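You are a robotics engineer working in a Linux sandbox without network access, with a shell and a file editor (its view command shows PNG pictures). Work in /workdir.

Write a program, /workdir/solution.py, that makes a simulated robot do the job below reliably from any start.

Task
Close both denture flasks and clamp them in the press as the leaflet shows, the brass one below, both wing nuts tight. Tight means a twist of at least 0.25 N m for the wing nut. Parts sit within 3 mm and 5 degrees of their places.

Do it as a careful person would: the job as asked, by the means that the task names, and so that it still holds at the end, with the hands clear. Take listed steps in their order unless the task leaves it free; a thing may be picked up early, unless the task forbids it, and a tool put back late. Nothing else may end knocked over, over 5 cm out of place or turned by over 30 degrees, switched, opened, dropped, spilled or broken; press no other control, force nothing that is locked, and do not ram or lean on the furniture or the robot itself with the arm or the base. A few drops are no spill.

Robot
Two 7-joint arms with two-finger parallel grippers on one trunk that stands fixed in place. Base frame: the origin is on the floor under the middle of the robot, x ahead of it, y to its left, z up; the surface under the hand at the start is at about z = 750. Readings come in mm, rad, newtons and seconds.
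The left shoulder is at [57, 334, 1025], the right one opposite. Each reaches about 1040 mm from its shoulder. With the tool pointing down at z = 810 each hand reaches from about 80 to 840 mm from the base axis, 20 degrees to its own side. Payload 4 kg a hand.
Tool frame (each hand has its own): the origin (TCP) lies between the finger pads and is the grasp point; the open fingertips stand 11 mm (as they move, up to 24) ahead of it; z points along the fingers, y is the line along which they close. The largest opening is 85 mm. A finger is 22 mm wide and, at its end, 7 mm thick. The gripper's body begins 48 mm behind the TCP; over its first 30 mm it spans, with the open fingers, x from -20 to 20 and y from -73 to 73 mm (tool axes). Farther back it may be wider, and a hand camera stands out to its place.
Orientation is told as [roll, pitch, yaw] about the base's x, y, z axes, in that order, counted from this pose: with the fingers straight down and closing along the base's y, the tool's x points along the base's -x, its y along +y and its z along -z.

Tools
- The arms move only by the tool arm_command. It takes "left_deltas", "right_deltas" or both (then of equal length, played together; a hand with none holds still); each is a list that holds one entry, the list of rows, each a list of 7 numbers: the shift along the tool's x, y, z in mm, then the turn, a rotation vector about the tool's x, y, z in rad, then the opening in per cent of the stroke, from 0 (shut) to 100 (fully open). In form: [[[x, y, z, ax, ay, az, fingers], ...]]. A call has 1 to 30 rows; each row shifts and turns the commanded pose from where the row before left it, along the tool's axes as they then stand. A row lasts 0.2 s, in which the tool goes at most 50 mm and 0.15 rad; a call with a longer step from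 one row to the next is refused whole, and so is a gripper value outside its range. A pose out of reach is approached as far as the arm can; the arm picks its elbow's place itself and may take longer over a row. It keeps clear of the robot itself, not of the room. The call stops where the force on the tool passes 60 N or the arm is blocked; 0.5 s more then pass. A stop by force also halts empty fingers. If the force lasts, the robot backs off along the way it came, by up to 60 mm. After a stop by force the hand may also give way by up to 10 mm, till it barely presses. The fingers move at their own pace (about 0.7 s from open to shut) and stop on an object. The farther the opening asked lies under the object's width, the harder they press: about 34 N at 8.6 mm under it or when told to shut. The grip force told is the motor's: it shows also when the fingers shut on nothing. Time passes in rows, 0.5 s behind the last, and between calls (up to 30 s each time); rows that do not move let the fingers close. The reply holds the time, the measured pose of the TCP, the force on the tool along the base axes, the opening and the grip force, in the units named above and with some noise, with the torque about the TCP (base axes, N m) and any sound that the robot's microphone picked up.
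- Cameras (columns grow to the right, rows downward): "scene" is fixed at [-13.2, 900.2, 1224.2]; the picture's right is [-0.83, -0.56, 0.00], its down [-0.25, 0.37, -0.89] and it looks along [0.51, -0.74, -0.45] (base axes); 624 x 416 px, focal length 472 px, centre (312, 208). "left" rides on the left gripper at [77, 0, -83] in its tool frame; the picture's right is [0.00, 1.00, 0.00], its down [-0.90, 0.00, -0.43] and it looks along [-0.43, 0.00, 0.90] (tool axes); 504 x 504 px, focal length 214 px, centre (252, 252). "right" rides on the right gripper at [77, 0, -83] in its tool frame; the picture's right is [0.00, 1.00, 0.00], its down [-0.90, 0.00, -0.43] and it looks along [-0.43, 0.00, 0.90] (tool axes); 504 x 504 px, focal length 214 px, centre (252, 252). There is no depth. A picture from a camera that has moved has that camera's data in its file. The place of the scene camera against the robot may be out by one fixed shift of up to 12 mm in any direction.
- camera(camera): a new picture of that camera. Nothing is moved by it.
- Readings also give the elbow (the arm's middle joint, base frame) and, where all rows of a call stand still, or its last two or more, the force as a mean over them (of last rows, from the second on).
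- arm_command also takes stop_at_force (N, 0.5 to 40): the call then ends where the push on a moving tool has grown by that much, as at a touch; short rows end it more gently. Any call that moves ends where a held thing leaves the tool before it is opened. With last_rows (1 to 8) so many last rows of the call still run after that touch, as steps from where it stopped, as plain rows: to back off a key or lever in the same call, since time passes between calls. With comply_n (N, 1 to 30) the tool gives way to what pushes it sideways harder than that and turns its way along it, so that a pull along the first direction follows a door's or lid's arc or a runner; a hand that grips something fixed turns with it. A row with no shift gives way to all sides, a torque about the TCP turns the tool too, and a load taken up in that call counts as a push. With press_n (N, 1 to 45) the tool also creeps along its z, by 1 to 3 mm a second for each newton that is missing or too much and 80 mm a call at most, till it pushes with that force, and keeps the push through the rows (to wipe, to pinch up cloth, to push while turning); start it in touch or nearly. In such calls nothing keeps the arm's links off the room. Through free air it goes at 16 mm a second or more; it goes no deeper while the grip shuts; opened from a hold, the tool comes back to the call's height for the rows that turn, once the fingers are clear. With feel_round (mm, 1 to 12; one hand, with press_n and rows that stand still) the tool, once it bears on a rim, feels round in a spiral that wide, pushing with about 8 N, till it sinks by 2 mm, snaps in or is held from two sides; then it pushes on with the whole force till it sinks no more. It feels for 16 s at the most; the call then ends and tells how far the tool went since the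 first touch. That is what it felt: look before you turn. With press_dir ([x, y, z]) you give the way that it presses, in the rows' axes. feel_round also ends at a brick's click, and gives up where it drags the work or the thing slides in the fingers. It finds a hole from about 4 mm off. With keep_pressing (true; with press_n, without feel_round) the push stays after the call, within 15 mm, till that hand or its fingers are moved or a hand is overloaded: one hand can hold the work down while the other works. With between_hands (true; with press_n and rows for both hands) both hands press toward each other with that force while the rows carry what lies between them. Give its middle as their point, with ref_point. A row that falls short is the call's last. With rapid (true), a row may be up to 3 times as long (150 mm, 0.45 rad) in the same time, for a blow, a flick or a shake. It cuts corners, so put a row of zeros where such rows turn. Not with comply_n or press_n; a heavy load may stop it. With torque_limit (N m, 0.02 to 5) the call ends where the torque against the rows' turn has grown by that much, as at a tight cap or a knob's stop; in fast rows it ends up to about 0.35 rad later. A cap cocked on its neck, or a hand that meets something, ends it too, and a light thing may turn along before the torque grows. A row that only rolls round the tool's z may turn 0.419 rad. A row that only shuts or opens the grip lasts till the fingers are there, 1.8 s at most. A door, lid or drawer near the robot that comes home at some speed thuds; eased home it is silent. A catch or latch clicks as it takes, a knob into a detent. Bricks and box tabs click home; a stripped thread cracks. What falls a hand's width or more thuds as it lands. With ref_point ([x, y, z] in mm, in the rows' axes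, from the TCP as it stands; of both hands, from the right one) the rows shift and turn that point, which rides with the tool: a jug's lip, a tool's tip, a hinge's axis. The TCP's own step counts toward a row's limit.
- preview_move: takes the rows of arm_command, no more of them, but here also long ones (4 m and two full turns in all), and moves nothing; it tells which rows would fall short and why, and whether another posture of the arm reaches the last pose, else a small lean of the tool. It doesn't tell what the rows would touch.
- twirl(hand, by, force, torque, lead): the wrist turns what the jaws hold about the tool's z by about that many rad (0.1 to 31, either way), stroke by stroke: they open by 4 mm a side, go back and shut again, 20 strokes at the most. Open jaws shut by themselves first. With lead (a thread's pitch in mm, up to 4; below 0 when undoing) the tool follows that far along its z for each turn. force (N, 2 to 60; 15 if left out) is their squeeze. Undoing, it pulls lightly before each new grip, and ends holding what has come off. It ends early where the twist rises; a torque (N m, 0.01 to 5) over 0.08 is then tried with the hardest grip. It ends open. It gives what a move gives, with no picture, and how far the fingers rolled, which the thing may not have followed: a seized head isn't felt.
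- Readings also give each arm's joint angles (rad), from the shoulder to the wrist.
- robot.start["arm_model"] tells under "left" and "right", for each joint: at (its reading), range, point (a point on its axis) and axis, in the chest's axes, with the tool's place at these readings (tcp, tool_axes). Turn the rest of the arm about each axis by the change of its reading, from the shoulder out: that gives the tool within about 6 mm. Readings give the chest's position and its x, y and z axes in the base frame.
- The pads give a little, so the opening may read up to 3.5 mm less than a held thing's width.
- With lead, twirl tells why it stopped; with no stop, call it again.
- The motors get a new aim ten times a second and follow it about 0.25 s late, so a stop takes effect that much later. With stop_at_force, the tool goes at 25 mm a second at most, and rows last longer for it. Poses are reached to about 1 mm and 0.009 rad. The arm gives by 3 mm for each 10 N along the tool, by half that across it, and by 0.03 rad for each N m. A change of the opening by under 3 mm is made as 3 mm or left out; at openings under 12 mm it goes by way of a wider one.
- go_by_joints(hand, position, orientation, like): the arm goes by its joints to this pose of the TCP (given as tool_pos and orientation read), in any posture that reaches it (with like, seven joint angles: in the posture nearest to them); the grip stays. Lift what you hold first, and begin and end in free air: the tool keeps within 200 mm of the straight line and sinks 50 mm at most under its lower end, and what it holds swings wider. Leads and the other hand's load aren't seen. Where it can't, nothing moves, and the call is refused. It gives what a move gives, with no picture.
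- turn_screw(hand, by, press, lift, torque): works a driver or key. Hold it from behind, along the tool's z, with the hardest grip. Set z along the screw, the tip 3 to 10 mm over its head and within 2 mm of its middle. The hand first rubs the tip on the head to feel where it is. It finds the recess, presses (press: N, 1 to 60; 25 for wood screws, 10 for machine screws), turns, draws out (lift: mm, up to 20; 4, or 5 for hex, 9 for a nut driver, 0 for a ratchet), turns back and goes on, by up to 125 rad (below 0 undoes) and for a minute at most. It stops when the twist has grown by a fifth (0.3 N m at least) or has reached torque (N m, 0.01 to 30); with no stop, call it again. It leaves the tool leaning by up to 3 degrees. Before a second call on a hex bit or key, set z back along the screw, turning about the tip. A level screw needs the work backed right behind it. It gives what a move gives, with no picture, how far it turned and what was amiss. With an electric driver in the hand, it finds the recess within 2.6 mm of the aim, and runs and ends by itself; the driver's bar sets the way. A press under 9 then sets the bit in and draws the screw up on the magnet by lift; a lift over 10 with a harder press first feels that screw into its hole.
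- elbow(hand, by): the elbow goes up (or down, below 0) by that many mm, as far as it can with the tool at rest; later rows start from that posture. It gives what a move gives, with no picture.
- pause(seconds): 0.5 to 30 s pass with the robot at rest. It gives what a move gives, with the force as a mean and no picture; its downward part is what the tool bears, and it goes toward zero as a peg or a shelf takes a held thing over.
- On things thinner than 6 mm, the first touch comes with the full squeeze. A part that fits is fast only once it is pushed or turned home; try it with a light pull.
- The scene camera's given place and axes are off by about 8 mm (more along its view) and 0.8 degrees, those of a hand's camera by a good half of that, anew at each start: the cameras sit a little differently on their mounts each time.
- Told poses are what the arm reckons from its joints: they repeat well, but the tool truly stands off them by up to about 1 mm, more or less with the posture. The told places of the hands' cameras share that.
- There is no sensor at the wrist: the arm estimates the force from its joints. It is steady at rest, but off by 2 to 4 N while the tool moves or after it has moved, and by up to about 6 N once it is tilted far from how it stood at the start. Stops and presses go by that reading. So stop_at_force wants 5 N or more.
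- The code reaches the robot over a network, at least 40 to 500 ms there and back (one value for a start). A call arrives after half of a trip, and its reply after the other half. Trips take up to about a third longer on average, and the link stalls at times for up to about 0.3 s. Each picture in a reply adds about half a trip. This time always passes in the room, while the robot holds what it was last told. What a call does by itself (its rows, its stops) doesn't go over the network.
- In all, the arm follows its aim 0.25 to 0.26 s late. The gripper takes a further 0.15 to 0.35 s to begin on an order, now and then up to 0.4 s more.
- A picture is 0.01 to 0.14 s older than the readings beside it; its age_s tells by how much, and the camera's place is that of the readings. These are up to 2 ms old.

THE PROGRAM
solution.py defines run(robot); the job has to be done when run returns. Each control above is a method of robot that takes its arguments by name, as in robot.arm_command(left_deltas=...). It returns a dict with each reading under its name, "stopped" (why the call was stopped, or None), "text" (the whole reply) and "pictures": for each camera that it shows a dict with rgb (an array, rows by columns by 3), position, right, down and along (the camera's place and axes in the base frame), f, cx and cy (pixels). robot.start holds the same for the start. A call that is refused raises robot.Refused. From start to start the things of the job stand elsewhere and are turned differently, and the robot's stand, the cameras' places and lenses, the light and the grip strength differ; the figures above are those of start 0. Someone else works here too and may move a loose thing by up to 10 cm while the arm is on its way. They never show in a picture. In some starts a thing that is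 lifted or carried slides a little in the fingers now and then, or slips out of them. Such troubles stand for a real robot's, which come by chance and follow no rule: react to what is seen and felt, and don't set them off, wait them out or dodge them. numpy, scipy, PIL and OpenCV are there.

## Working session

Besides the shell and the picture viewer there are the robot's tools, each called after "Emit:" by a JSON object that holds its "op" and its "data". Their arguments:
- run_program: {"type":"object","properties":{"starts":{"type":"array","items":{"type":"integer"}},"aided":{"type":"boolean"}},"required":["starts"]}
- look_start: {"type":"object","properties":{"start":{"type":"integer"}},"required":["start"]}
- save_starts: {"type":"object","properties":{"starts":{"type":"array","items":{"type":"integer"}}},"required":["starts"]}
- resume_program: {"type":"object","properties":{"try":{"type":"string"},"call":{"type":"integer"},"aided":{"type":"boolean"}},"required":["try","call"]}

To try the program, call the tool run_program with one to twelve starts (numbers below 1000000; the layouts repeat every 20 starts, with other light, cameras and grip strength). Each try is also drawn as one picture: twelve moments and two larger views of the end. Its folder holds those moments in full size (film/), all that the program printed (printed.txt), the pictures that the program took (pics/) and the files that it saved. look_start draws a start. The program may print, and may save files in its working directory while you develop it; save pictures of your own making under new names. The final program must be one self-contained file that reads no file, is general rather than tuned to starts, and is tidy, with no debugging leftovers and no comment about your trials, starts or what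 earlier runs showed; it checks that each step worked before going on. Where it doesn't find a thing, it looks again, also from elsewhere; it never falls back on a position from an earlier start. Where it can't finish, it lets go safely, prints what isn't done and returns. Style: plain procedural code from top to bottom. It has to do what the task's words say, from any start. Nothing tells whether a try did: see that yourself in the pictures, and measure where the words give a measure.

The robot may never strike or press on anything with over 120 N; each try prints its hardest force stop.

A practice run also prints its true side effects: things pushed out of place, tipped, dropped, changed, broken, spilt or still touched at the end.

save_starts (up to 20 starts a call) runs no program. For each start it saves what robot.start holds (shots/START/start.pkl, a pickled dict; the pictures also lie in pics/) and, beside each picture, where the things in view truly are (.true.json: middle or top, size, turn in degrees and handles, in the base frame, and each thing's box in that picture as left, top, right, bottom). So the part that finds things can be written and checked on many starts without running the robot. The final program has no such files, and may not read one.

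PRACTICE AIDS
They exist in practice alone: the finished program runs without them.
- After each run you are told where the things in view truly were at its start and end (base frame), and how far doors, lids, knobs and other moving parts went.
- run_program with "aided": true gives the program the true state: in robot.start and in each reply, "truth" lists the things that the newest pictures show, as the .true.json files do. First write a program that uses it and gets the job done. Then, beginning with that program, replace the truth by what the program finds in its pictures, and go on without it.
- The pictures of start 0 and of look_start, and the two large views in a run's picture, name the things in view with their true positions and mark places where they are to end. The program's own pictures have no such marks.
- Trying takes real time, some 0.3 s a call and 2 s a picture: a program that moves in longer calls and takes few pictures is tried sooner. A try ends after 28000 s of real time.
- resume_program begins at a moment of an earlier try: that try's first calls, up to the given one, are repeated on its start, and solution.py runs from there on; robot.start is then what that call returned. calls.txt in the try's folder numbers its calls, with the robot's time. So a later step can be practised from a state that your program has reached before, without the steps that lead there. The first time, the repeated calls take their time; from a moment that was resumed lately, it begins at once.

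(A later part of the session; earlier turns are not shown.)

```bash
cd /workdir; cat src/3_motion.py src/4_looking.py
```

```text
# ---------------------------------------------------------------- moving
# A pose is x, y, z, the tool's yaw (which counts whole turns, as the wrist does) and its lean about x and y.

class Trouble(Exception):
    """A step did not go as planned."""


DOWN = np.diag([-1.0, 1.0, -1.0, 1.0])
SHOULDER = {"left": np.array([58.0, 334.0, 1025.0]), "right": np.array([58.0, -334.0, 1025.0])}
MIDDLE_YAW = {"left": 2.7, "right": -3.55}
REST = {"left": np.array([430, 400, 1030, 2.8, 0, 0.0]), "right": np.array([420, -310, 1030, -3.4, 0, 0.0])}
REST_JOINTS = {"left": [-0.89, 0.49, -1.26, 1.64, 0.47, 1.37, 0], "right": [0.97, 0.5, 1.2, 1.6, -0.45, 1.37, 0]}
WRIST = (0, 0, -309.5)
SHORTEST, LONGEST = 258, 726    # from the shoulder to the wrist
OPEN = 85

STATE = {}      # the robot, its last reply, the table's extent, the press and the held thing
AIM = {}        # each hand's commanded pose
OPENING = {}    # each hand's commanded opening
THINGS = []     # everything on the table whose place is known


def frame_of(pose):
    return shift(*pose[:3]) @ turn(*pose[4:]) @ turn(z=pose[3]) @ DOWN


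def middle_yaw(hand, frame):
    """The yaw at which the wrist's last joint stands near the middle of its range."""
    x, y, _ = apply(frame, WRIST) - SHOULDER[hand]
    return MIDDLE_YAW[hand] + math.atan2(y, x)


def pose_of(hand, frame, near=None):
    near = middle_yaw(hand, frame) if near is None else near
    upright = frame @ DOWN
    lean = tilt_of(upright) * unit(math.atan2(upright[1, 2], upright[0, 2]) + PI / 2)
    yaw = yaw_of(turn(*-lean) @ upright)
    return np.array([*frame[:3, 3], near + wrap(yaw - near), *lean])


def raised(pose, height):
    return pose + (0, 0, height, 0, 0, 0)


def strain(hand, pose):
    """How awkward this pose is for the arm: 0 if easy, infinite if out of its reach."""
    frame = frame_of(pose)
    length, twist = norm(apply(frame, WRIST) - SHOULDER[hand]), abs(pose[3] - middle_yaw(hand, frame))
    if not SHORTEST < length < LONGEST or twist > 2.7:
        return math.inf
    return max(0, length - 680, 310 - length) / 25 + max(0, twist - 1.8) * 1.5


def tool(hand):
    frame = shift(*STATE["reply"][hand + "_tool_pos"])
    frame[:3, :3] = Rotation.from_euler("xyz", STATE["reply"][hand + "_orientation"]).as_matrix()
    return frame @ DOWN


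def finger_gap(hand):
    return STATE["reply"][hand + "_finger_gap"]


def call(control, **arguments):
    robot = STATE["robot"]
    try:
        reply = getattr(robot, control)(**arguments)
    except robot.Refused as refusal:
        raise Trouble(f"{control} was refused: {refusal}")
    if "left_tool_pos" in reply:
        STATE["reply"] = reply
    return reply


def look(hand):
    picture = call("camera", camera=hand)["pictures"][hand]
    return make_view(hand, picture, tool(hand), min(round(finger_gap(hand)), OPEN))


def rows_to(hand, poses):
    frames = [frame_of(pose) for pose in [AIM[hand], *poses]]
    steps = [inv(before) @ after for before, after in zip(frames, frames[1:])]
    return {hand + "_deltas": [[[*step[:3, 3].tolist(), *rotation_vector(step).tolist(), 100 * OPENING[hand] / OPEN]
                                for step in steps]]}


def command(hand, poses, **options):
    """One call, a row to each pose. Tells whether it ended at the touch or twist that the options ask for."""
    reply = call("arm_command", **rows_to(hand, poses), **options)
    stop = reply["stopped"] or next((key for key in reply if "out of reach" in key), None)
    line = np.concatenate([np.linspace(a, b, 20) for a, b in zip([AIM[hand], *poses], poses)])
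    errors = line - pose_of(hand, tool(hand), line[:, 3].mean())
    errors[:, 3] = wrap(errors[:, 3])
    nearest = np.argmin(norm(errors * (1, 1, 1, 100, 100, 100), axis=1))
    measured = line[nearest] - errors[nearest]
    AIM[hand] = np.array(poses[-1]) if not stop else line[nearest] if "row's line" in stop else measured
    if "press_n" in options:
        AIM[hand] = np.r_[measured[:3], AIM[hand][3:]]
    if stop and ("left the tool" in stop or "out of reach" in stop or not options):
        raise Trouble(stop.split(";")[0])
    return bool(stop)


def move(hand, *poses, speed=45, turning=0.14, **options):
    """Go along the lines through these poses, easing in and out. Speeds are for a row."""
    corners = np.array([AIM[hand], *poses])
    change = np.diff(corners, axis=0)
    rows = np.maximum(norm(change[:, :3], axis=1) / speed, (abs(change[:, 3]) + norm(change[:, 4:], axis=1)) / turning)
    along = np.r_[0, np.cumsum(rows + 1e-6)]
    stretches = np.linspace(0, along[-1], math.ceil(along[-1] / 26) + 1)
    for begin, end in zip(stretches, stretches[1:]):
        count = math.ceil(end - begin) + (3 if end - begin > 1 else 0)
        pace = np.minimum(np.minimum(np.arange(count), np.arange(count)[::-1]) + 1, 4)
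        marks = begin + (end - begin) * np.cumsum(pace) / pace.sum()
        if command(hand, list(np.array([np.interp(marks, along, column) for column in corners.T]).T), **options):
            return True
    return False


def touch(hand, *poses, force=8):
    """Move slowly, and tell whether something stopped the hand on the way."""
    return move(hand, *poses, speed=4.5, stop_at_force=force)


def set_fingers(hand, opening):
    if OPENING[hand] != opening:
        OPENING[hand] = opening
        command(hand, [AIM[hand]])


def go_to_rest_by_joints(hand):
    pose = REST[hand]
    reply = call("go_by_joints", hand=hand, position=pose[:3].tolist(), orientation=[0, 0, float(pose[3])],
                 like=REST_JOINTS[hand])
    AIM[hand] = pose_of(hand, tool(hand)) if reply["stopped"] else pose.copy()
    return not reply["stopped"]


def arm_can_follow(hand, poses):
    keys = [poses[index] for index in np.linspace(0, len(poses) - 1, min(len(poses), 28)).round().astype(int)]
    try:
        return "fall short" not in call("preview_move", **rows_to(hand, keys))["text"]
    except Trouble:
        return False


# ---------------------------------------------------------------- keeping clear

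def others_than(thing):
    return [other for other in THINGS if other is not thing and other["frame"] is not None]


def height_map(things):
    """The top of these things over each cell of the grid. A wall stands at the table's right edge."""
    heights = np.where(GRID[..., 1] < STATE["table"][0, 1], 2000, TABLE).astype(np.float32)
    for thing in things:
        shape = SHAPES[thing["kind"]]
        near = norm(GRID - apply(thing["frame"], shape["middle"])[:2], axis=2) < shape["radius"] + 4
        faces = shape["faces"] @ inv(thing["frame"])
        upward = np.where(abs(faces[..., 2:3]) < 1e-6, 1e-6, faces[..., 2:3])
        level = -(faces[..., :2] @ GRID[near].T + faces[..., 3:]) / upward
        top, bottom = np.where(upward > 0, level, np.inf).min(1), np.where(upward < 0, level, -np.inf).max(1)
        heights[near] = np.maximum(heights[near], np.where(top >= bottom, top, 0).max(0))
    return heights


def widened(heights, margin):
    size = 2 * round(margin / CELL) + 1
    return cv2.dilate(heights, cv2.getStructuringElement(cv2.MORPH_ELLIPSE, (size, size)))


def headroom(heights, frame, cloud):
    """How far the cloud, set at this frame, could sink before it touches."""
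    points = apply(frame, cloud)
    cells = np.round((points[:, :2] - GRID[0, 0]) / CELL).astype(int).clip(0, np.array(heights.shape) - 1)
    return (points[:, 2] - heights[cells[:, 0], cells[:, 1]]).min()


def sweep(hand, start, goal):
    """Poses from start to goal, swung round the shoulder so that the arm neither folds nor stretches more."""
    ends = np.array([start, goal])
    x, y = (ends[:, :2] - SHOULDER[hand][:2]).T
    count = 2 + int(max(norm(goal[:2] - start[:2]) / 14, norm(goal[3:] - start[3:]) / 0.1))
    poses = np.linspace(start, goal, count)
    radius, bearing = np.linspace(*np.hypot(x, y), count), np.linspace(*np.arctan2(y, x), count)
    poses[:, :2] = SHOULDER[hand][:2] + radius[:, None] * unit(bearing)
    return poses


def route(hand, corners, heights, cloud, room):
    """Poses that take the cloud through the corners, as low as leaves this room; None if out of reach."""
    poses = np.concatenate([sweep(hand, a, b) for a, b in zip(corners, corners[1:])])
    lowest = []
    for pose in poses:
        frame = frame_of(pose)
        x, y, z = apply(frame, WRIST) - SHOULDER[hand]
        unfolded = math.sqrt(max((SHORTEST + 4) ** 2 - x ** 2 - y ** 2, 0)) - z if math.hypot(x, y) < SHORTEST + 4 else -999
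        lowest.append(pose[2] + max(room - headroom(heights, frame, cloud), unfolded))
    lowest = np.array([max(lowest[max(index - 1, 0):index + 2]) for index in range(len(poses))])
    lowest[[0, -1]] = np.maximum(lowest[[0, -1]], poses[[0, -1], 2])
    lowest = np.minimum(np.maximum.accumulate(lowest), np.maximum.accumulate(lowest[::-1])[::-1])
    index = np.arange(len(poses))
    poses[:, 2] = (lowest - 16 * abs(index[:, None] - index)).max(1)
    if any(strain(hand, pose) == math.inf for pose in poses[1:]):
        return None
    return [*poses, corners[-1]]


def best_route(hand, start, goal, heights, cloud, room):
    """The lower of the ways to the goal: direct, or by the front of the press."""
    ways = [[start, goal]]
    press = STATE["press"]["frame"]
    for end in (start, goal):
        if press is not None and norm(end[:2] - press[:2, 3]) < 130:
            ways += [[start, end - np.r_[ahead * press[:3, 1], 0, 0, 0], goal] for ahead in (140, 190)]
    routes = [poses for poses in (route(hand, way, heights, cloud, room) for way in ways) if poses]
    return min(routes, key=lambda poses: np.mean(poses, 0)[2] + np.max(poses, 0)[2] + len(poses), default=None)


def travel(hand, goal, load=None):
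    """Go to the goal clear of all known things. A load is the held thing's cloud in the tool's frame."""
    cloud = hand_cloud(min(round(finger_gap(hand)), OPEN))
    cloud = cloud if load is None else np.r_[cloud, load]
    heights = np.maximum(height_map(others_than(STATE["held"])), TABLE + 45)    # loose things may have been moved
    for margin, room in ((20, 25), (12, 10), (6, 5))[0 if load is None else 1:]:
        poses = best_route(hand, AIM[hand], goal, widened(heights, margin), cloud, room)
        if poses:
            move(hand, *poses, speed=45 if load is None else 28, turning=0.14 if load is None else 0.11)
            AIM[hand] += 0.35 * (pose_of(hand, tool(hand), goal[3]) - AIM[hand])
            return
    raise Trouble("there is no clear way")


def rest(hand):
    if norm(AIM[hand][:3] - REST[hand][:3]) > 20:
        travel(hand, REST[hand])


def make_room_for(hand):
    rest("left" if hand == "right" else "right")


# ---------------------------------------------------------------- looking about

SURVEY = {"left": ((520, PI / 2), (330, PI / 2), (150, PI / 2), (330, 3 * PI / 2)),
          "right": ((-330, -PI / 2), (-140, -PI / 2), (-200, -3 * PI / 2))}
SURE = {"bottom": 0.5, "ring": 0.55, "lid": 0.55, "bar": 0.5, "spring": 0.36, "nut": 0.36, "press": 0.4}


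def middle_of(kind, frame):
    return apply(frame, SHAPES[kind]["middle"])


def on_table():
    return ((GRID > STATE["table"][0] + 6) & (GRID < STATE["table"][1] - 6)).all(2)


def look_from(hand, poses):
    make_room_for(hand)
    views = []
    for pose in poses:
        travel(hand, pose)
        set_fingers(hand, OPEN)
        views.append(look(hand))
    return views


def survey(x):
    """Views of the whole table, from this far ahead."""
    return [view for hand, stations in SURVEY.items()
            for view in look_from(hand, [np.array([x, y, 1010, yaw, 0, 0]) for y, yaw in stations])]


def vantage(hand, point, height, twist, heights):
    """A clear pose from which the camera shows this point, with the wrist turned so far from its middle."""
    yaw = middle_yaw(hand, shift(*point) @ DOWN) + twist
    options = []
    for aside in offset_grid(140, 20):
        pose = np.array([*(point[:2] + 35 * unit(yaw) + aside[:2]), height, yaw, 0, 0])
        pose[2] += max(0, 26 - headroom(heights, frame_of(pose), hand_cloud(OPEN)))
        options.append((norm(aside) + 0.7 * pose[2] + 25 * strain(hand, pose), pose))
    return min(options, key=lambda option: option[0])[1]


def look_around(hand, point, height, twists):
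    heights = widened(height_map(others_than(None)), 20)
    poses = [vantage(hand, point, height, twist, heights) for twist in twists]
    if abs(poses[0][3] - AIM[hand][3]) > abs(poses[-1][3] - AIM[hand][3]):
        poses.reverse()
    return look_from(hand, poses)


def find_press():
    """Find the table and the press, and learn from the press how the cameras sit. Returns the views."""
    press = STATE["press"]
    for x in (470, 380, 540):
        views = survey(x)
        for hand in MOUNT:
            learn_table_tint(hand, [view for view in views if view["hand"] == hand])
        STATE["table"] = table_extent(views)
        for seen in detect(("press",), views, [], on_table())[:1]:
            press["frame"], scores = seen["frame"], []
            for hand in ("right", "left"):
                views += look_around(hand, press["frame"][:3, 3], 990, (-1.7, 0, 1.7))
                press["frame"], score = fit("press", press["frame"], [view for view in views if view["hand"] == hand],
                                            [], LEVEL, (8, 5, 3, 2, 1.2, 1), calibrate=True)
                scores.append(score)
            if min(scores) > SURE["press"]:
                return views
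            MOUNT.update(left=np.eye(4), right=np.eye(4))
    raise Trouble("the press was not found")


def find_furniture(views):
    """The leaflet stands behind the press, and a board with pegs or ridges lies on each side of it."""
    centre = STATE["press"]["frame"][:2, 3]
    for kind, aside, fittings in (("leaflet", (165, 0), []),
                                  ("board", (-60, 285), [("peg", 40, -33.5), ("peg", 100, -33.5)]),
                                  ("board", (-60, -285), [("ridge", 70, -39.5), ("ridge", 70, -109)])):
        frame, _ = locate(kind, centre + aside, views, others_than(None))
        THINGS.append(dict(kind=kind, frame=frame))
        THINGS.extend(dict(kind=fitting, frame=frame @ shift(x, y)) for fitting, x, y in fittings)


def frames_of(thing, sightings, sureness):
    return [seen["frame"] for seen in sightings if (seen["kind"], seen["colour"]) == (thing["kind"], thing["colour"])
            and seen["score"] > sureness * SURE[thing["kind"]]]


def take_stock(views):
    """Find all parts that are not yet in the press, the large ones first."""
    loose = [thing for thing in THINGS if "place" in thing and not thing["done"]]
    for thing in loose:
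        thing["frame"] = None
    for kinds in (("bar",), FLASK, ("spring",), ("nut",)):
        wanted = [thing for thing in loose if thing["kind"] in kinds]
        sightings = detect(kinds, views, others_than(None), on_table()) if wanted else []
        for thing in wanted:
            thing["guesses"] = frames_of(thing, sightings, 0.7)
            next_guess(thing)


def next_guess(thing):
    """Take the next place at which the thing may be and no other thing is."""
    taken = [middle_of(other["kind"], other["frame"]) for other in others_than(thing) if "place" in other]
    free = [frame for frame in thing["guesses"]
            if all(norm(middle_of(thing["kind"], frame) - middle) > 18 for middle in taken)]
    thing["frame"], thing["guesses"] = free[0] if free else None, free[1:]


def settle(thing, views):
    """Fit the thing's frame to the views; set it level if it stands flat on the table or a board."""
    kind, others = thing["kind"], others_than(thing)
    frame, score = fit(kind, thing["frame"], views, others, LOOSE, (2, 1.5, 1.2))
    support = TABLE if frame[2, 3] < TABLE + 4 else TABLE + 8
    if tilt_of(frame) < 0.2 and abs(frame[2, 3] - support) < 4:
        level = fit(kind, shift(*frame[:2, 3], support) @ turn(z=yaw_of(frame)), views, others, LEVEL, (2, 1.2))
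        if tilt_of(frame) < 0.04 or level[1] > score - (0.08 if kind in SMALL else 0.02):
            frame, score = level
    thing["frame"] = frame
    return score


def inspect(thing):
    """Look closely where the thing is thought to be, and round about. Returns views of it, or None."""
    kind, others = thing["kind"], others_than(thing)
    kinds = FLASK if kind in FLASK else (kind,)
    for _ in range(3):
        middle = middle_of(kind, thing["frame"])
        hand = min(SHOULDER, key=lambda side: norm(middle - SHOULDER[side]) - 100 * (side == "left"))
        views = look_around(hand, middle, max(middle[2] + 75, TABLE + 95), (-0.7, 0.7))
        if norm(middle[:2] - STATE["press"]["frame"][:2, 3]) < 75 and thing["frame"][2, 3] > TABLE + 12:
            thing["frame"], score = match(kind, [thing["frame"]], offset_grid(6, 2, (-3, 0, 3, 6)), views, others, LOOSE)
            if score > SURE[kind]:
                return views
        around = on_table() & (norm(GRID - middle[:2], axis=2) < 170)
        frames = (frames_of(thing, recognise(kinds, [middle[:2]], views, others), 1)
                  or frames_of(thing, detect(kinds, views, others, around), 0.8))
        if not frames:
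            return None
        thing["frame"] = frames[0]
        if norm(middle_of(kind, frames[0]) - middle) < 25:
            return views if settle(thing, views) > SURE[kind] else None
    return None


def find(thing):
    """Close views of the thing, after looking over the whole table again if need be."""
    for x in (None, 470, 380, 540):
        if x:
            take_stock(survey(x))
        while thing["frame"] is not None:
            views = inspect(thing)
            if views:
                return views
            next_guess(thing)
    raise Trouble("it was not found")
```

```bash
cd /workdir; cat src/5_planning.py src/6_handling.py src/7_job.py
```

```text
# ---------------------------------------------------------------- choosing a grip

APPROACH = 45   # the last stretch to a grip, along the fingers
EAR = 62        # from a flask part's middle to the end of its ear
HALVES = (0, PI)


def pinch(point, yaw, width, lean=0.0, depth=0.0, cost=0.0, slack=16, makeshift=False):
    """A grip, with the fingertips that deep past the point. A makeshift only serves to set the thing aside."""
    frame = shift(*point) @ turn(z=yaw) @ turn(y=lean) @ DOWN @ shift(z=depth - hand_tip(width))
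    return dict(frame=frame, width=round(width), opening=round(width) + slack, cost=cost,
                pivot=(0, 0, hand_tip(width) - 4.5), makeshift=makeshift)


def grips_for(kind, upright):
    if kind == "bottom":        # across the denture: the flask is wider than the hand opens
        return [pinch((3.4 * side, 2.7, 25), PI / 2 + side * 0.67 + half, 60.5) for side in (-1, 1) for half in HALVES]
    if kind == "ring":          # between an ear's end and the inside, or else by the wall
        ears = [pinch((0, 50 * side, z), half, 24, cost=z / 10) for side in (-1, 1) for z in (4, 11) for half in HALVES]
        return ears + [pinch((*(41.5 * unit(a + PI / 2)), 11), a + half, 5, cost=5)
                       for a in (-0.55, 0.55, PI - 0.55, PI + 0.55) for half in HALVES]
    if kind == "lid":           # across an ear, with the lid on the camera's side
        return [pinch((0, 55.5 * side, z), side * PI / 2, 18, cost=z - slack / 20, slack=slack)
                for side in (-1, 1) for z in (0.6, 2.5) for slack in (16, 10)]
    if kind == "bar":
        return [pinch((x, 0, z), half, 40, lean, cost=abs(x) / 5 + z / 4 + 4 * abs(lean), makeshift=z > 8)
                for x in (0, -10, 10) for z in (1.5, 4, 8.5, 9.3) for half in HALVES for lean in (0, -0.25, 0.25)]
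    if kind == "spring" and upright:
        return [pinch((0, 0, z), yaw, 20.5, lean, cost=z / 8 + 5 * abs(lean))
                for z in (8, 12) for yaw in np.arange(12) * PI / 6 for lean in (0, 0.35, -0.35)]
    if kind == "spring":        # the fingers slant, so that it can be stood up
        return [pinch((0, 0, 11), PI / 2 + half, 20.5, lean, depth, cost=-depth / 4)
                for half in HALVES for lean in (-0.9, -0.8, -0.7, 0.7, 0.8, 0.9) for depth in (0, 3)]
    if upright:                 # by the hub, between the wings
        return [pinch((0, 0, z), half, 21, lean, cost=z / 8 + 5 * abs(lean), makeshift=lean != 0)
                for z in (4.5, 8) for half in HALVES for lean in (0, -0.3, 0.3, -0.5, 0.5)]
    return [pinch((0, 0, 16), PI / 2 + half, 48.4, side * lean, depth, cost=-depth / 3, makeshift=True)
            for half in HALVES for side in (-1, 1) for lean in (0.5, 0.7, 0.9, 1.1, 1.3) for depth in (0, 2.5, 5)]


def ways_to_hold(thing):
    """The thing's frame, and any other that describes it as well, each with its grips."""
    kind, frame = thing["kind"], thing["frame"]
    upright, frames = tilt_of(frame) < 0.7, [frame]
    if kind == "spring" and not upright:
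        level = math.atan2(-frame[2, 0], frame[2, 1])
        frames = [frame @ turn(z=level) @ about((0, 0, 11), turn(x=half)) for half in HALVES]
    return [(frame, grip) for frame in frames for grip in grips_for(kind, upright)]


def seats_for(thing):
    """The frames in the press at which the thing sits right."""
    count = {"bottom": 1, "spring": 12, "nut": 12}.get(thing["kind"], 2)
    return [(STATE["press"]["frame"] @ thing["place"] @ turn(z=2 * PI * index / count), 0) for index in range(count)]


def free_spots(thing):
    """Frames on clear, flat ground in easy reach, where the thing can be set down and taken anew; with costs."""
    kind, seat = thing["kind"], seats_for(thing)[0][0]
    heights, spots = height_map(others_than(thing)), []
    for level in (TABLE, TABLE + 8):
        room = CELL * cv2.distanceTransform(np.uint8((abs(heights - level) < 1) & on_table()), cv2.DIST_L2, 5)
        clear = room[::15, ::15] > SHAPES[kind]["radius"] + (28 if kind in SMALL else 12)
        spots += [(x, y, level) for x, y in GRID[::15, ::15][clear]]
    easy = np.array([430, np.clip(thing["frame"][1, 3], 0, 200), TABLE])
    tips = (0, -0.3, 0.3, -0.5, 0.5) if kind == "nut" and tilt_of(thing["frame"]) > 0.7 else (0,)
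    return [(shift(*spot) @ turn(z=yaw_of(seat) + yaw) @ shift(z=10.5 * abs(math.sin(tip))) @ turn(x=tip),
             norm(spot - easy) / 100 + abs(yaw) / 3 + 4 * abs(tip))
            for spot in sorted(spots, key=lambda spot: norm(spot - easy))[:8]
            for yaw in np.arange(-3, 5) * PI / 4 for tip in tips]


def swung(frame, grip, angle, inset=0.0):
    """The tool's frame while a lid at this frame stands on its far ear, swung up by the angle in the fingers."""
    pivot = apply(grip["frame"], grip["pivot"])
    side = np.sign(pivot[1])
    return (frame @ shift(y=side * inset * min(1, angle / 0.8)) @ about((0, -side * EAR, 0), turn(x=side * angle))
            @ about(pivot, turn(x=-side * angle)) @ grip["frame"])


def awkwardness(hand, kind, frame, grip, opening, maps):
    """The cost of having the hand at this grip on a thing at this frame; infinite if it cannot be."""
    there = frame @ grip["frame"]
    stations = [(there, grip["width"]), (there, opening), (there @ shift(z=-APPROACH), opening)]
    if kind == "lid":
        stations += [(swung(frame, grip, angle), grip["width"]) for angle in (0.4, 0.8)]
    pose = pose_of(hand, there)
    cost = strain(hand, pose) + strain(hand, raised(pose, APPROACH + 12)) + 2 * norm(pose[4:])
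    for station, gap in stations:
        if cost == math.inf or headroom(maps[0], station, hand_cloud(gap)) < 0.2:
            return math.inf
        cost += 0.7 * sum(headroom(heights, station, hand_cloud(gap)) < 0.2 for heights in maps[1:])
    return cost


def choose(thing, seats, makeshift):
    """The best hand, the thing's frame, a grip and one of the seats to take it to; None if there is no way."""
    kind, heights = thing["kind"], height_map(others_than(thing))
    maps, options = [widened(heights, margin) for margin in (2, 6, 12)], []
    for hand in SHOULDER:
        for frame, grip in ways_to_hold(thing):
            cost = grip["cost"] + awkwardness(hand, kind, frame, grip, grip["opening"], maps)
            cost += 3 * sum(norm(grip["frame"] - failed) < 1 for failed in thing["failed"])
            if cost < math.inf and (makeshift or not grip["makeshift"]):
                options += [(cost + extra + strain(hand, pose_of(hand, seat @ grip["frame"])), cost + extra, hand, frame, grip, seat)
                            for seat, extra in seats]
    best, least = None, math.inf
    for bound, cost, hand, frame, grip, seat in sorted(options, key=lambda option: option[0]):
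        if bound >= least:
            break
        cost += awkwardness(hand, kind, seat, grip, grip["width"] + 8, maps)
        start, goal = pose_of(hand, frame @ grip["frame"]), pose_of(hand, seat @ grip["frame"])
        cost += 0.1 * abs(goal[3] - start[3])
        if cost < least and best_route(hand, raised(start, 25), raised(goal, clearance(kind, seat)), maps[1],
                                       np.r_[hand_cloud(grip["width"]), load_of(kind, inv(grip["frame"]))], 5):
            best, least = (hand, frame, grip, seat), cost
    return best


def load_of(kind, held):
    return apply(held, SHAPES[kind]["points"])


def clearance(kind, seat):
    """How far above this seat the thing is held before it is lowered."""
    on_posts = kind not in FLASK and seat[2, 3] > TABLE + 50
    return TABLE + POST_HEIGHT + 11 - seat[2, 3] if on_posts else 28


# ---------------------------------------------------------------- taking and setting down

def pose_near(hand, frame):
    return pose_of(hand, frame, AIM[hand][3])


def back_off(hand):
    move(hand, pose_near(hand, frame_of(AIM[hand]) @ shift(z=-APPROACH)), speed=15)


def holds(hand, grip):
    return -5 < finger_gap(hand) - grip["width"] < 4


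def pick_up(hand, thing, grip, views):
    kind = thing["kind"]
    make_room_for(hand)
    set_fingers(hand, grip["opening"])
    travel(hand, pose_of(hand, thing["frame"] @ grip["frame"] @ shift(z=-APPROACH)))
    view = look(hand)
    frame, score = fit(kind, thing["frame"], [view], others_than(thing), freedom(3, 3, 1, 0.02, 0.02, 0.05), (2, 1.2))
    if score < 0.6 * SURE[kind] or norm(frame[:3, 3] - thing["frame"][:3, 3]) > 4:
        raise Trouble("it has been moved")
    settle(thing, views + [view])
    goal = pose_near(hand, thing["frame"] @ grip["frame"])
    STATE["busy"] = hand
    if touch(hand, goal) and norm(AIM[hand][:3] - goal[:3]) > 2.5:
        thing["failed"].append(grip["frame"])
        raise Trouble("the fingers met something")
    set_fingers(hand, 0)
    if not holds(hand, grip):
        thing["failed"].append(grip["frame"])
        raise Trouble("the grip missed")
    STATE["held"] = thing
    thing.update(grip=grip, held=inv(tool(hand)) @ thing["frame"])
    if kind == "lid":           # a heavy lid swings down in the fingers: let it roll on its far ear, not drag
        move(hand, *[pose_near(hand, swung(thing["frame"], grip, angle)) for angle in np.arange(1, 12) * 0.1], speed=10)
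    move(hand, raised(AIM[hand], 25), speed=10)
    see_held(hand, thing)


def see_held(hand, thing):
    """Look how the thing lies in the fingers. Returns the view."""
    kind, grip, view = thing["kind"], thing["grip"], look(hand)
    if not holds(hand, grip):
        raise Trouble("it has slipped from the grip")
    axes, others = view["tool"], others_than(thing)
    prior = freedom(1, 0.5, 0.5, 0.005, 0.01, 0.03, axes=axes) if kind in SMALL else freedom(8, 4, 8, 0.05, 0.15, 0.1, axes=axes)
    stayed = fit(kind, axes @ thing["held"], [view], others, prior, (2, 1.5, 1.2))
    swings = np.arange(-1.6, 0.11, 0.08) if kind == "lid" else np.arange(-0.24, 0.25, 0.08)
    frames = [axes @ about(grip["pivot"], turn(y=swing)) @ inv(grip["frame"]) for swing in swings]
    slid = match(kind, frames, np.mgrid[-8:9:2, -4:5:2, -8:9:2].reshape(3, -1).T @ axes[:3, :3].T, [view], others, prior, 3)
    frame, score = slid if slid[1] > stayed[1] + 0.1 else stayed
    if score > 0.6 * SURE[kind]:
        thing["held"] = inv(axes) @ frame
    thing["frame"] = view["tool"] @ thing["held"]
    return view


def way_down(thing, seat):
    """The tool's frames from the first touch of the held thing till it lies on the seat."""
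    kind, grip, held = thing["kind"], thing["grip"], thing["held"]
    axis = np.cross(held[:3, 2], grip["frame"][2, :3])
    angle = math.atan2(norm(axis), held[:3, 2] @ grip["frame"][2, :3])
    if angle > 0.07 and kind != "lid":
        return [seat @ inv(held)]
    level = about(held[:3, 3] if kind in SMALL else grip["pivot"], turn(*axis * angle / (norm(axis) + 1e-9))) @ held
    if angle < 0.07:
        return [seat @ inv(level)]
    return [swung(seat, dict(grip, frame=inv(level)), swing, 2.5) for swing in np.linspace(angle, 0, 12)]


def hover_over(hand, thing, seat):
    kind, grip, way = thing["kind"], thing["grip"], way_down(thing, seat)
    goal, load = raised(pose_of(hand, way[0]), clearance(kind, seat)), load_of(kind, thing["held"])
    if kind == "lid" and (len(way) > 1 or thing["colour"] == "brass"):
        load = np.concatenate([load_of(kind, about(grip["pivot"], turn(y=-swing)) @ inv(grip["frame"]))
                               for swing in (0, 0.5, 1, 1.5)])
        goal[2] = seat[2, 3] + 2 * EAR + 34
    travel(hand, goal, load)


def refit_press(view):
    """Correct the press's frame, with all that sits in it, by this view. Returns the correction."""
    press = STATE["press"]
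    frame, score = fit("press", press["frame"], [view], others_than(press), freedom(1, 1, 0.02, 1e-4, 1e-4, 0.008), (3, 2, 1.2))
    if score < 0.5 * SURE["press"]:
        return np.eye(4)
    correction = frame @ inv(press["frame"])
    for thing in THINGS:
        if thing is press or thing.get("done"):
            thing["frame"] = correction @ thing["frame"]
    return correction


def sits_on(thing, seat):
    """Whether the thing's frame is that of the seat, as near as pictures tell."""
    kind = thing["kind"]
    error = inv(seat) @ thing["frame"]
    x, y, z = middle_of(kind, error) - SHAPES[kind]["middle"]
    if kind in SMALL:
        return math.hypot(x, y) < 5 and z < (10 if kind == "spring" else 4)
    return (math.hypot(x, y) < 3 and abs(z) < 2.5 and tilt_of(error) < 0.05
            and abs(wrap(yaw_of(error), 2 * PI if kind == "bottom" else PI)) < 0.07)


def feel_home(hand):
    """Feel round, pressing lightly, till the held thing sinks onto its pins or posts."""
    command(hand, [AIM[hand]] * 2, press_n=8, feel_round=3, press_dir=(-tool(hand)[2, :3]).tolist())


def lower_onto(hand, thing, seat):
    way = [pose_near(hand, frame) for frame in way_down(thing, seat)]
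    move(hand, raised(way[0], clearance(thing["kind"], seat)), speed=15)
    touch(hand, *way, raised(way[-1], -3), force=9)


def release(hand):
    thing, STATE["held"] = STATE["held"], None
    thing["frame"] = tool(hand) @ thing["held"]
    set_fingers(hand, min(round(finger_gap(hand)) + 8, OPEN))
    back_off(hand)
    STATE["busy"] = None


def set_aside(hand, thing, spot):
    hover_over(hand, thing, spot)
    see_held(hand, thing)
    lower_onto(hand, thing, spot)
    release(hand)


def set_in_press(hand, thing, seat):
    for _ in range(4):
        hover_over(hand, thing, seat)
        seat = refit_press(see_held(hand, thing)) @ seat
        lower_onto(hand, thing, seat)
        see_held(hand, thing)
        if thing["kind"] == "nut" or not sits_on(thing, seat):
            feel_home(hand)
            see_held(hand, thing)
        if sits_on(thing, seat) and (thing["kind"] != "nut" or start_thread(hand)):
            return
        lift = pose_of(hand, way_down(thing, seat)[0])[2] + clearance(thing["kind"], seat) - AIM[hand][2]
        move(hand, raised(AIM[hand], lift), speed=10)
        see_held(hand, thing)
    raise Trouble("it does not go into its place")


def let_go():
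    """After a trouble: set down what is held, and draw the hand clear."""
    hand, thing = STATE["busy"], STATE["held"]
    if thing and finger_gap(hand) > 3:
        spots = sorted(free_spots(thing), key=lambda spot: spot[1] + strain(hand, pose_of(hand, spot[0] @ thing["grip"]["frame"])))
        for spot, _ in spots[:3]:
            try:
                return set_aside(hand, thing, spot)
            except Trouble:
                if finger_gap(hand) <= 3:
                    break
    if thing:
        thing["frame"] = tool(hand) @ thing["held"]
        if finger_gap(hand) > 3:
            touch(hand, raised(AIM[hand], TABLE - thing["frame"][2, 3] - 3))
            return release(hand)
        thing["frame"], STATE["held"] = shift(*middle_of(thing["kind"], thing["frame"])[:2], TABLE), None
    if hand:
        set_fingers(hand, max(OPENING[hand], min(round(finger_gap(hand)) + 8, OPEN)))
        back_off(hand)
        STATE["busy"] = None


# ---------------------------------------------------------------- the wing nuts

PITCH = 1.5


def rolled(hand, twist):
    """The hand's pose with the wrist so far from its middle. Less twist tightens."""
    return np.r_[AIM[hand][:3], middle_yaw(hand, frame_of(AIM[hand])) + twist, AIM[hand][4:]]


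def start_thread(hand):
    """Turn the nut on under a light push, and tell whether it then holds against a pull."""
    move(hand, rolled(hand, 2.4), turning=0.4)
    move(hand, rolled(hand, -PI / 2), turning=0.4, press_n=5)
    move(hand, raised(AIM[hand], 1.5))
    relaxed = AIM[hand].copy()
    holding = move(hand, raised(relaxed, 5), speed=1, stop_at_force=6)
    if holding:
        move(hand, relaxed)
    return holding


def regrip(hand):
    """Let go of the nut, turn back by half a turn and take it again."""
    set_fingers(hand, 62)
    move(hand, AIM[hand] + (0, 0, 0, PI, 0, 0), turning=0.4)
    AIM[hand], OPENING[hand] = AIM[hand], 0
    command(hand, [raised(AIM[hand], -PITCH / 2)])
    command(hand, [AIM[hand]])


def run_down(hand):
    for _ in range(20):
        regrip(hand)
        if move(hand, rolled(hand, -PI / 2), turning=0.4, torque_limit=0.3):
            return
    raise Trouble("the nut does not come down")


# ---------------------------------------------------------------- the job

def list_parts():
    """The parts in the leaflet's order, each with its place in the press."""
    parts, z = [], BASE_HEIGHT
    for metal, colour in (("brass", "brass"), ("alloy", "grey")):
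        for kind in FLASK:
            parts.append((f"{metal} {kind}", kind, colour, shift(z=z)))
            z += HEIGHT[kind]
    parts.append(("bar", "bar", "blue", shift(z=z)))
    for kind, colour, foot in (("spring", "brass", z + HEIGHT["bar"]), ("nut", "grey", POST_HEIGHT - 3)):
        parts += [(f"{order} {kind}", kind, colour, shift(x, 0, foot)) for order, x in zip(("first", "second"), POSTS)]
    return [dict(name=name, kind=kind, colour=colour, place=place, frame=None, done=False, guesses=[], failed=[])
            for name, kind, colour, place in parts]


def move_part(thing):
    """Find the part and take it to its place, or to a spot from which that can be done. Tells if it is in place."""
    kind, views = thing["kind"], find(thing)
    if kind != "nut" and sits_on(thing, seats_for(thing)[0][0]):
        return True
    plan = choose(thing, seats_for(thing), makeshift=False)
    direct, plan = plan is not None, plan or choose(thing, free_spots(thing), makeshift=True)
    if plan is None:
        raise Trouble("there is no way to take it")
    hand, thing["frame"], grip, seat = plan
    pick_up(hand, thing, grip, views)
    if not direct:
        set_aside(hand, thing, seat)
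        return False
    set_in_press(hand, thing, seat)
    if kind == "nut":
        run_down(hand)
    release(hand)
    settle(thing, [look(hand)])
    return sits_on(thing, seat)


def install(thing):
    for _ in range(8):
        try:
            if move_part(thing):
                thing["done"] = True
                if thing["kind"] != "nut":
                    thing["frame"] = seats_for(thing)[0][0]
                return
        except Trouble as trouble:
            print(f"{thing['name']}: {trouble}")
            let_go()
    raise Trouble(f"the {thing['name']} could not be put in place")


def prepare(robot):
    STATE.update(robot=robot, reply=robot.start, held=None, busy=None, table=GRID[[0, -1], [0, -1]],
                 press=dict(kind="press", colour="blue", frame=None))
    parts = list_parts()
    THINGS[:] = [STATE["press"], *parts]
    for hand in ("right", "left"):
        OPENING[hand] = OPEN
        go_to_rest_by_joints(hand)
    return parts


def run(robot):
    parts = prepare(robot)
    try:
        views = find_press()
        find_furniture(views)
        take_stock(views)
        for thing in parts:
            install(thing)
    except Trouble as trouble:
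        print(f"Stopped: {trouble}. Not done:", ", ".join(thing["name"] for thing in parts if not thing["done"]))
    for hand in REST:
        rest(hand)
```

```bash
cd /workdir; cat dev/harness.py dev/rv.py dev/build.sh
```

```text
# ================================================================ development harness
import pickle as _pk, time as _tm, traceback as _tb
np.set_printoptions(precision=1, suppress=True, linewidth=200)
_H = dict(truth=[], log=open("log.txt", "w"), n=0, views=[])
def _log(*a):
    print(f"[{STATE['reply']['time_s']:.0f}]", *a, file=_H["log"], flush=True)
def _err(kind, F, name=""):
    ts = [t for t in _H["truth"] if t["name"].split()[-1] == kind and (kind not in FLASK or t["name"][:5] == name[:5])]
    if not ts or F is None: return "-"
    c = apply(F, [0, 0, ts[0]["size"][2] / 2]); t = min(ts, key=lambda t: norm(c - t["centre"]))
    per = 360 if kind == "bottom" else 180
    y = "" if kind == "spring" else f" y{(math.degrees(yaw_of(F)) - t['yaw'] + per / 2) % per - per / 2:.0f}"
    return f"err{(c - t['centre']).round(1)}{y} t{math.degrees(tilt_of(F)):.0f}/{t['tilt']}"
def _terr(thing): return _err(thing["kind"], thing["frame"], thing.get("name", ""))
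_call = call
def call(control, **a):
    r = _call(control, **a)
    if r.get("truth") and control == "camera":
        _H["truth"] = r["truth"]
        _H["all"] = r["truth"] + [t for t in _H.get("all", []) if all(norm(np.array(t["centre"]) - u["centre"]) > 2 for u in r["truth"])]
    if r.get("stopped") and control != "camera": _log("   stop", {k: v for k, v in a.items() if "deltas" not in k}, r["stopped"][:110])
    for k in r:
        if "sound" in k or "heard" in k or "feel" in k: _log("   ", k, r[k])
    if "right_elbow" in r and STATE["table"][0, 1] + 95 > r["right_elbow"][1]: _log("   ELBOW", r["right_elbow"])
    return r
_mv = make_view
def make_view(hand, picture, tool, gap):
    v = _mv(hand, picture, tool, gap); _H["n"] += 1; v["n"] = _H["n"]
    _pk.dump(dict(hand=hand, pic={**picture, "rgb": np.asarray(picture["rgb"], np.uint8)}, tool=tool, gap=gap, truth=_H["truth"], mount=dict(MOUNT), tint=dict(TABLE_TINT), table=STATE["table"],
                  things=[{k: w for k, w in t.items()} for t in THINGS], aim=dict(AIM), opening=dict(OPENING), time=STATE["reply"]["time_s"]), open(f"v{_H['n']:03d}.pkl", "wb"))
    return v
_fit = fit
def fit(*a, **k):
    r = _fit(*a, **k); _H["score"] = r[1]; _H.setdefault("scores", []).append(r[1]); return r
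_match = match
def match(*a, **k):
    r = _match(*a, **k); _H["mscore"] = r[1]; return r
def _wrap(name, after):
    f = globals()[name]
    def g(*a, **k):
        t0 = _tm.process_time(); _H["scores"] = []
        r = f(*a, **k); s = after(r, *a, **k)
        if s: _log(name, s, f"cpu{_tm.process_time() - t0:.0f}" if _tm.process_time() - t0 > 4 else "")
        return r
    globals()[name] = g
_wrap("find_press", lambda r: f"{_err('press', STATE['press']['frame'])} s{_H['score']:.2f} table {STATE['table'].ravel()}")
def _stock(r, v):
    _H["truth"] = _H["all"] if "all" in _H and not any(t.get("done") for t in THINGS) else _H["truth"]
    return "; ".join(f"{t['name']} {'?' if t['frame'] is None else _terr(t)}" for t in THINGS if "name" in t and not t["done"])
_wrap("take_stock", _stock)
_wrap("inspect", lambda r, t: f"== {t['name']} v{_H['n']} {'ok' if r else 'FAIL'} s{_H['score']:.2f} m{_H['mscore']:.2f} {_terr(t)}")
_wrap("choose", lambda r, t, s, **k: "none" if r is None else f"{r[0]} cost{r[2]['cost']:.1f} w{r[2]['width']} pick{pose_of(r[0], r[1] @ r[2]['frame'])} put{pose_of(r[0], r[3] @ r[2]['frame'])}")
_wrap("settle", lambda r, t, v: f"v{_H['n']} s{r:.2f} {_terr(t)}" if len(v) != 2 else "")
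def _held(r, h, t):
    D = t["held"] @ t["grip"]["frame"]; d = t["held"][:3, 3] - inv(t["grip"]["frame"])[:3, 3]
    return f"v{_H['n']} s{_H['scores'][0]:.2f}/{_H['mscore']:.2f} gap{finger_gap(h)} fz{STATE['reply'][h + '_wrist_force'][2]} slid{d} rot{np.degrees(rotation_vector(D))} {_terr(t)} z{t['frame'][2, 3] - TABLE:.1f}"
_wrap("see_held", _held)
_wrap("refit_press", lambda r, v: f"s{_H['score']:.2f} {_err('press', STATE['press']['frame'])}")
def _sits(r, t, s):
    e = inv(s) @ t["frame"]
    return f"{r} {middle_of(t['kind'], e) - SHAPES[t['kind']]['middle']} y{math.degrees(wrap(yaw_of(e), PI)):.1f} t{math.degrees(tilt_of(e)):.1f}" if norm(e[:3, 3]) < 60 else ""
_wrap("sits_on", _sits)
_wrap("start_thread", lambda r, h: f"{r} {AIM[h][:3]} {STATE['reply'][h + '_wrist_force']}")
_wrap("let_go", lambda r: "done")
_ti = Trouble.__init__
def _tinit(self, *a): Exception.__init__(self, *a); _log("TROUBLE", *a, f"v{_H['n']}", [f.name for f in _tb.extract_stack()[-7:-1] if f.name not in ("g",)])
Trouble.__init__ = _tinit
import sys,glob,pickle,time
for f in sorted(glob.glob('/workdir/src/[0-9]*.py')): exec(compile(open(f).read(),f,'exec'))
sys.path.insert(0,'/workdir/dev')
from mont import mont,L
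np.set_printoptions(precision=2,suppress=True,linewidth=200)
def V(run,n,state=True):
    d=L(glob.glob(f'/workdir/runs/{run}/v{n:03d}.pkl')[0])
    if state:
        MOUNT.update(d['mount']); TABLE_TINT.update(d['tint']); THINGS[:]=d['things']; AIM.update(d['aim']); OPENING.update(d['opening'])
        STATE.update(table=d['table'],press=THINGS[0],held=None,busy=None)
    return dict(make_view(d['hand'],d['pic'],d['tool'],d['gap']),rgb=d['pic']['rgb'],truth=d['truth'],n=n)
def TH(name): return [t for t in THINGS if t.get('name')==name][0]
def desc(F): return f'{F[:3,3].round(1)} yaw {math.degrees(yaw_of(F)):.1f} tilt {math.degrees(tilt_of(F)):.1f}'
def draw(view,things,box=None,s=2,others=(),extra=None):
    im=cv2.resize(view['rgb'].astype(np.uint8),None,fx=s,fy=s,interpolation=cv2.INTER_CUBIC); allp=[]
    for k,F in things:
        p,h=visible_edges(view,SHAPES[k],F,others)
        if not len(p): continue
        px,_=project(view,apply(F,p)); n=edge_normals(view,px,h@F[:3,:3].T); o,c=edge_offsets(view,px,n,1.2)
        allp.append(px)
        for q,cc in zip(px,c): cv2.circle(im,tuple(int(v) for v in ((q+.5)*s-.5)*16),16 if s>2 else 12,(0,255,0) if cc>.4 else (255,0,0),-1,cv2.LINE_AA,4)
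    if extra is not None:
        for q in project(view,extra)[0]: cv2.circle(im,tuple(int(v) for v in ((q+.5)*s-.5)*16),24,(0,0,255),-1,cv2.LINE_AA,4)
    if box and allp:
        allp=np.concatenate(allp); c=((allp.min(0)+allp.max(0))/2*s).astype(int); c=np.clip(c,box//2,504*s-box//2)
        im=im[c[1]-box//2:c[1]+box//2,c[0]-box//2:c[0]+box//2]
    elif box: im=im[:box,:box]
    return np.ascontiguousarray(im)
def sheet(ims,name,cols=3):
    h=max(i.shape[0] for i in ims); w=max(i.shape[1] for i in ims); rows=-(-len(ims)//cols)
    out=np.zeros((rows*h,min(cols,len(ims))*w,3),np.uint8)
    for k,i in enumerate(ims): out[k//cols*h:k//cols*h+i.shape[0],k%cols*w:k%cols*w+i.shape[1]]=i
    cv2.imwrite(f'/workdir/view/{name}.png',out[...,::-1])
#!/bin/bash
cd /workdir; cat src/[0-9]*.py "$@" > solution.py; python3 -c "import ast;ast.parse(open('solution.py').read())"; wc -l solution.py
```

```bash
cd /workdir; echo 26; grep -n -A6 "alloy bottom" runs/026_start26/log.txt | head -24 | cut -c1-260; echo 7; grep -n -B8 -A4 "TROUBLE" runs/026_start7/log.txt | head -30 | cut -c1-260
```

```text
26
2:[76] take_stock brass bottom err[-1.3 -0.3 -0.5] y0 t2/0; brass ring err[-0.1  0.1 -1.5] y-0 t0/0; brass lid err[-0.7 -0.3 -1. ] y0 t0/0; alloy bottom err[-0.6 -0.7 -1. ] y-0 t1/0; alloy ring err[-0.2 -0.8 -0.2] y0 t0/0; alloy lid err[ 1.  -0.3 -2.2] y0 t1/0
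3-[113] inspect == brass bottom v15 ok s0.75 m0.59 err[-1.3 -0.5  0. ] y0 t0/0 
4-[113] choose left cost0.0 w60 pick[345.7 422.1 801.9   1.9   0.    0. ] put[583.4 100.9 809.9   0.5  -0.    0. ] 
5-[120] settle v16 s0.74 err[-1.2 -0.4  0. ] y0 t0/0 
6-[127] see_held v17 s0.68/0.68 gap60.8 fz-4.9 slid[ 0.8 -0.2 -0. ] rot[-0.2 -0.2  0.2] err[-0.3 -1.   0.4] y-0 t0/0 z33.4 
7-[134] see_held v18 s0.67/0.67 gap60.8 fz-4.3 slid[ 1.1 -0.7 -0.5] rot[-0.5 -0.1  0.3] err[-0.3 -0.4  0.6] y-0 t1/0 z43.6 
8-[134] refit_press s0.76 err[-1.  -0.2 -0. ] y-0 t0/0 
--
37:[236] inspect == alloy bottom v36 FAIL s0.44 m0.71 err[-0.6 -0.7 -1. ] y-0 t1/0 
38:[272] take_stock alloy bottom err[-0.2 -1.1  0.2] y-0 t1/0; alloy ring err[ 0.8 -0.9 -2.1] y0 t0/0; alloy lid err[ 1.1 -0.9 -2.9] y-0 t1/0; bar err[ 0.5 -0.4 -0.1] y0 t4/0; first spring err[-1.2 -0.6  0. ] t3/0; second spring err[-1.1 -2.7  8. ] t7/0; first
39:[296] inspect == alloy bottom v45 FAIL s0.43 m0.72 err[-0.2 -1.1  0.2] y-0 t1/0 
40:[332] take_stock alloy bottom err[-0.3 -1.1 -0.1] y0 t1/0; alloy ring err[-0.  -0.9 -1. ] y0 t1/0; alloy lid err[-0.  -0.1 -0.4] y-0 t1/0; bar err[ 0.3 -0.5  0.9] y0 t2/0; first spring err[-1.1 -0.3  0. ] t1/0; second spring err[ 0.1 -0.4 -0. ] t2/0; first 
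41:[356] inspect == alloy bottom v54 FAIL s0.42 m0.71 err[-0.3 -1.1 -0.1] y0 t1/0 cpu4
42:[393] take_stock alloy bottom err[-0.9 -0.7 -1.3] y-0 t1/0; alloy ring err[ 0.2 -0.4 -1.5] y0 t0/0; alloy lid err[ 0.5 -0.4 -2.4] y-0 t2/0; bar err[ 0.8 -0.3  0.1] y1 t1/0; first spring err[-1.2 -0.4  0. ] t3/0; second spring err[-0.5  0.3 -0. ] t2/0; first
43:[424] inspect == alloy bottom v63 FAIL s0.48 m0.71 err[-0.9 -0.7 -1.3] y-0 t1/0 cpu5
44-[424] TROUBLE it was not found v63 ['_run_code', '<module>', 'run', 'install', 'move_part', 'find']
45-[424] let_go done 
46:[462] take_stock alloy bottom err[-0.2 -0.7 -0.1] y-0 t1/0; alloy ring err[ 0.3 -0.5 -0.8] y0 t0/0; alloy lid err[ 1.3 -0.1 -2.4] y-0 t1/0; bar err[ 0.6 -0.2 -0.3] y0 t4/0; first spring err[-0.9 -0.4  0. ] t2/0; second spring err[-0.5 -1.1  0. ] t5/0; first
47:[492] inspect == alloy bottom v72 FAIL s0.44 m0.71 err[-0.2 -0.7 -0.1] y-0 t1/0 cpu6
48:[532] take_stock alloy bottom err[-0.4 -1.1 -0. ] y0 t1/0; alloy ring err[-0.1 -0.8 -1.1] y0 t1/0; alloy lid err[ 0.2 -0.1 -0.8] y-0 t1/0; bar err[ 0.4 -0.4  0.6] y0 t2/0; first spring err[-1.2 -0.2  0. ] t1/0; second spring err[ 0.1  0.  -0. ] t2/0; first 
49:[565] inspect == alloy bottom v81 FAIL s0.43 m0.72 err[-0.4 -1.1 -0. ] y0 t1/0 cpu6
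50:[604] take_stock alloy bottom err[-0.7 -0.8 -0.8] y-0 t1/0; alloy ring err[ 0.1 -0.5 -1.4] y0 t0/0; alloy lid err[ 0.8 -0.4 -2.4] y-0 t1/0; bar err[ 1.  -0.3 -0.1] y1 t1/0; first spring err[-1.3 -0.3  0. ] t2/0; second spring err[-0.3 -0.2 -0. ] t1/0; first
51:[631] inspect == alloy bottom v90 FAIL s0.49 m0.71 err[-0.7 -0.8 -0.8] y-0 t1/0 cpu5
52-[631] TROUBLE it was not found v90 ['_run_code', '<module>', 'run', 'install', 'move_part', 'find']
7
32-[226]    stop {'stop_at_force': 9} stopped in row 23 (left hand): the force on the tool changed by as much as was asked; the commanded pose now l
33-[226] see_held v33 s0.30/0.83 gap18.0 fz0.7 slid[-0.2 -0.1  1.4] rot[-0.1  0.9  0. ] err[-1.1 -0.4 -0.1] y0 t1/0 z67.9 
34-[226] sits_on True [-0.1 -0.3 -0.1] y-0.2 t0.6 
35-[226] sits_on True [-0.1 -0.3 -0.1] y-0.2 t0.6 
36-[230] settle v34 s0.80 err[-1.3 -0.4  0.3] y0 t1/0 
37-[230] sits_on True [-0.1  0.3  0.3] y-0.2 t1.3 
38-[242] inspect == alloy bottom v36 ok s0.77 m0.78 err[-0.4 -0.9 -0. ] y-0 t0/0 
39-[242] choose left cost0.0 w60 pick[ 313.3 -316.   801.9    0.8   -0.    -0. ] put[477.8 125.8 871.9   4.   -0.   -0. ] 
40:[253] TROUBLE left hand out of reach, approached as far as the arm can v36 ['install', 'move_part', 'pick_up', 'travel', 'move', 'command']
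41-[253] let_go done 
42-[266] inspect == alloy bottom v38 ok s0.77 m0.80 err[-0.3 -0.8 -0. ] y-0 t0/0 
43-[266] choose left cost0.0 w60 pick[ 313.5 -316.   801.9    0.8   -0.    -0. ] put[477.8 125.8 871.9   4.   -0.   -0. ] 
44:[276] TROUBLE left hand out of reach, approached as far as the arm can v38 ['install', 'move_part', 'pick_up', 'travel', 'move', 'command']
45-[276] let_go done 
46-[288] inspect == alloy bottom v40 ok s0.76 m0.78 err[-0.5 -0.8 -0. ] y-0 t0/0 
47-[288] choose left cost0.0 w60 pick[ 313.3 -315.9  801.9    0.8   -0.    -0. ] put[477.8 125.8 871.9   4.   -0.   -0. ] 
48:[298] TROUBLE left hand out of reach, approached as far as the arm can v40 ['install', 'move_part', 'pick_up', 'travel', 'move', 'command']
49-[298] let_go done 
50-[311] inspect == alloy bottom v42 ok s0.78 m0.79 err[-0.5 -1.  -0. ] y-0 t0/0 
51-[311] choose left cost0.0 w60 pick[ 313.3 -316.1  801.9    0.8   -0.    -0. ] put[477.8 125.8 871.9   4.   -0.   -0. ] 
52:[321] TROUBLE left hand out of reach, approached as far as the arm can v42 ['install', 'move_part', 'pick_up', 'travel', 'move', 'command']
53-[321] let_go done 
54-[333] inspect == alloy bottom v44 ok s0.79 m0.81 err[-0.4 -0.8 -0. ] y-0 t0/0 
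55-[333] choose left cost0.0 w60 pick[ 313.4 -315.9  801.9    0.8   -0.    -0. ] put[477.8 125.8 871.9   4.   -0.   -0. ] 
56:[342] TROUBLE left hand out of reach, approached as far as the arm can v44 ['install', 'move_part', 'pick_up', 'travel', 'move', 'command']
57-[342] let_go done 
58-[354] inspect == alloy bottom v46 ok s0.76 m0.79 err[-0.4 -1.  -0. ] y-0 t0/0 
59-[354] choose left cost0.0 w60 pick[ 313.3 -316.1  801.9    0.8   -0.    -0. ] put[477.8 125.8 871.9   4.   -0.   -0. ] 
60:[364] TROUBLE left hand out of reach, approached as far as the arm can v46 ['install', 'move_part', 'pick_up', 'travel', 'move', 'command']
61-[364] let_go done 
```

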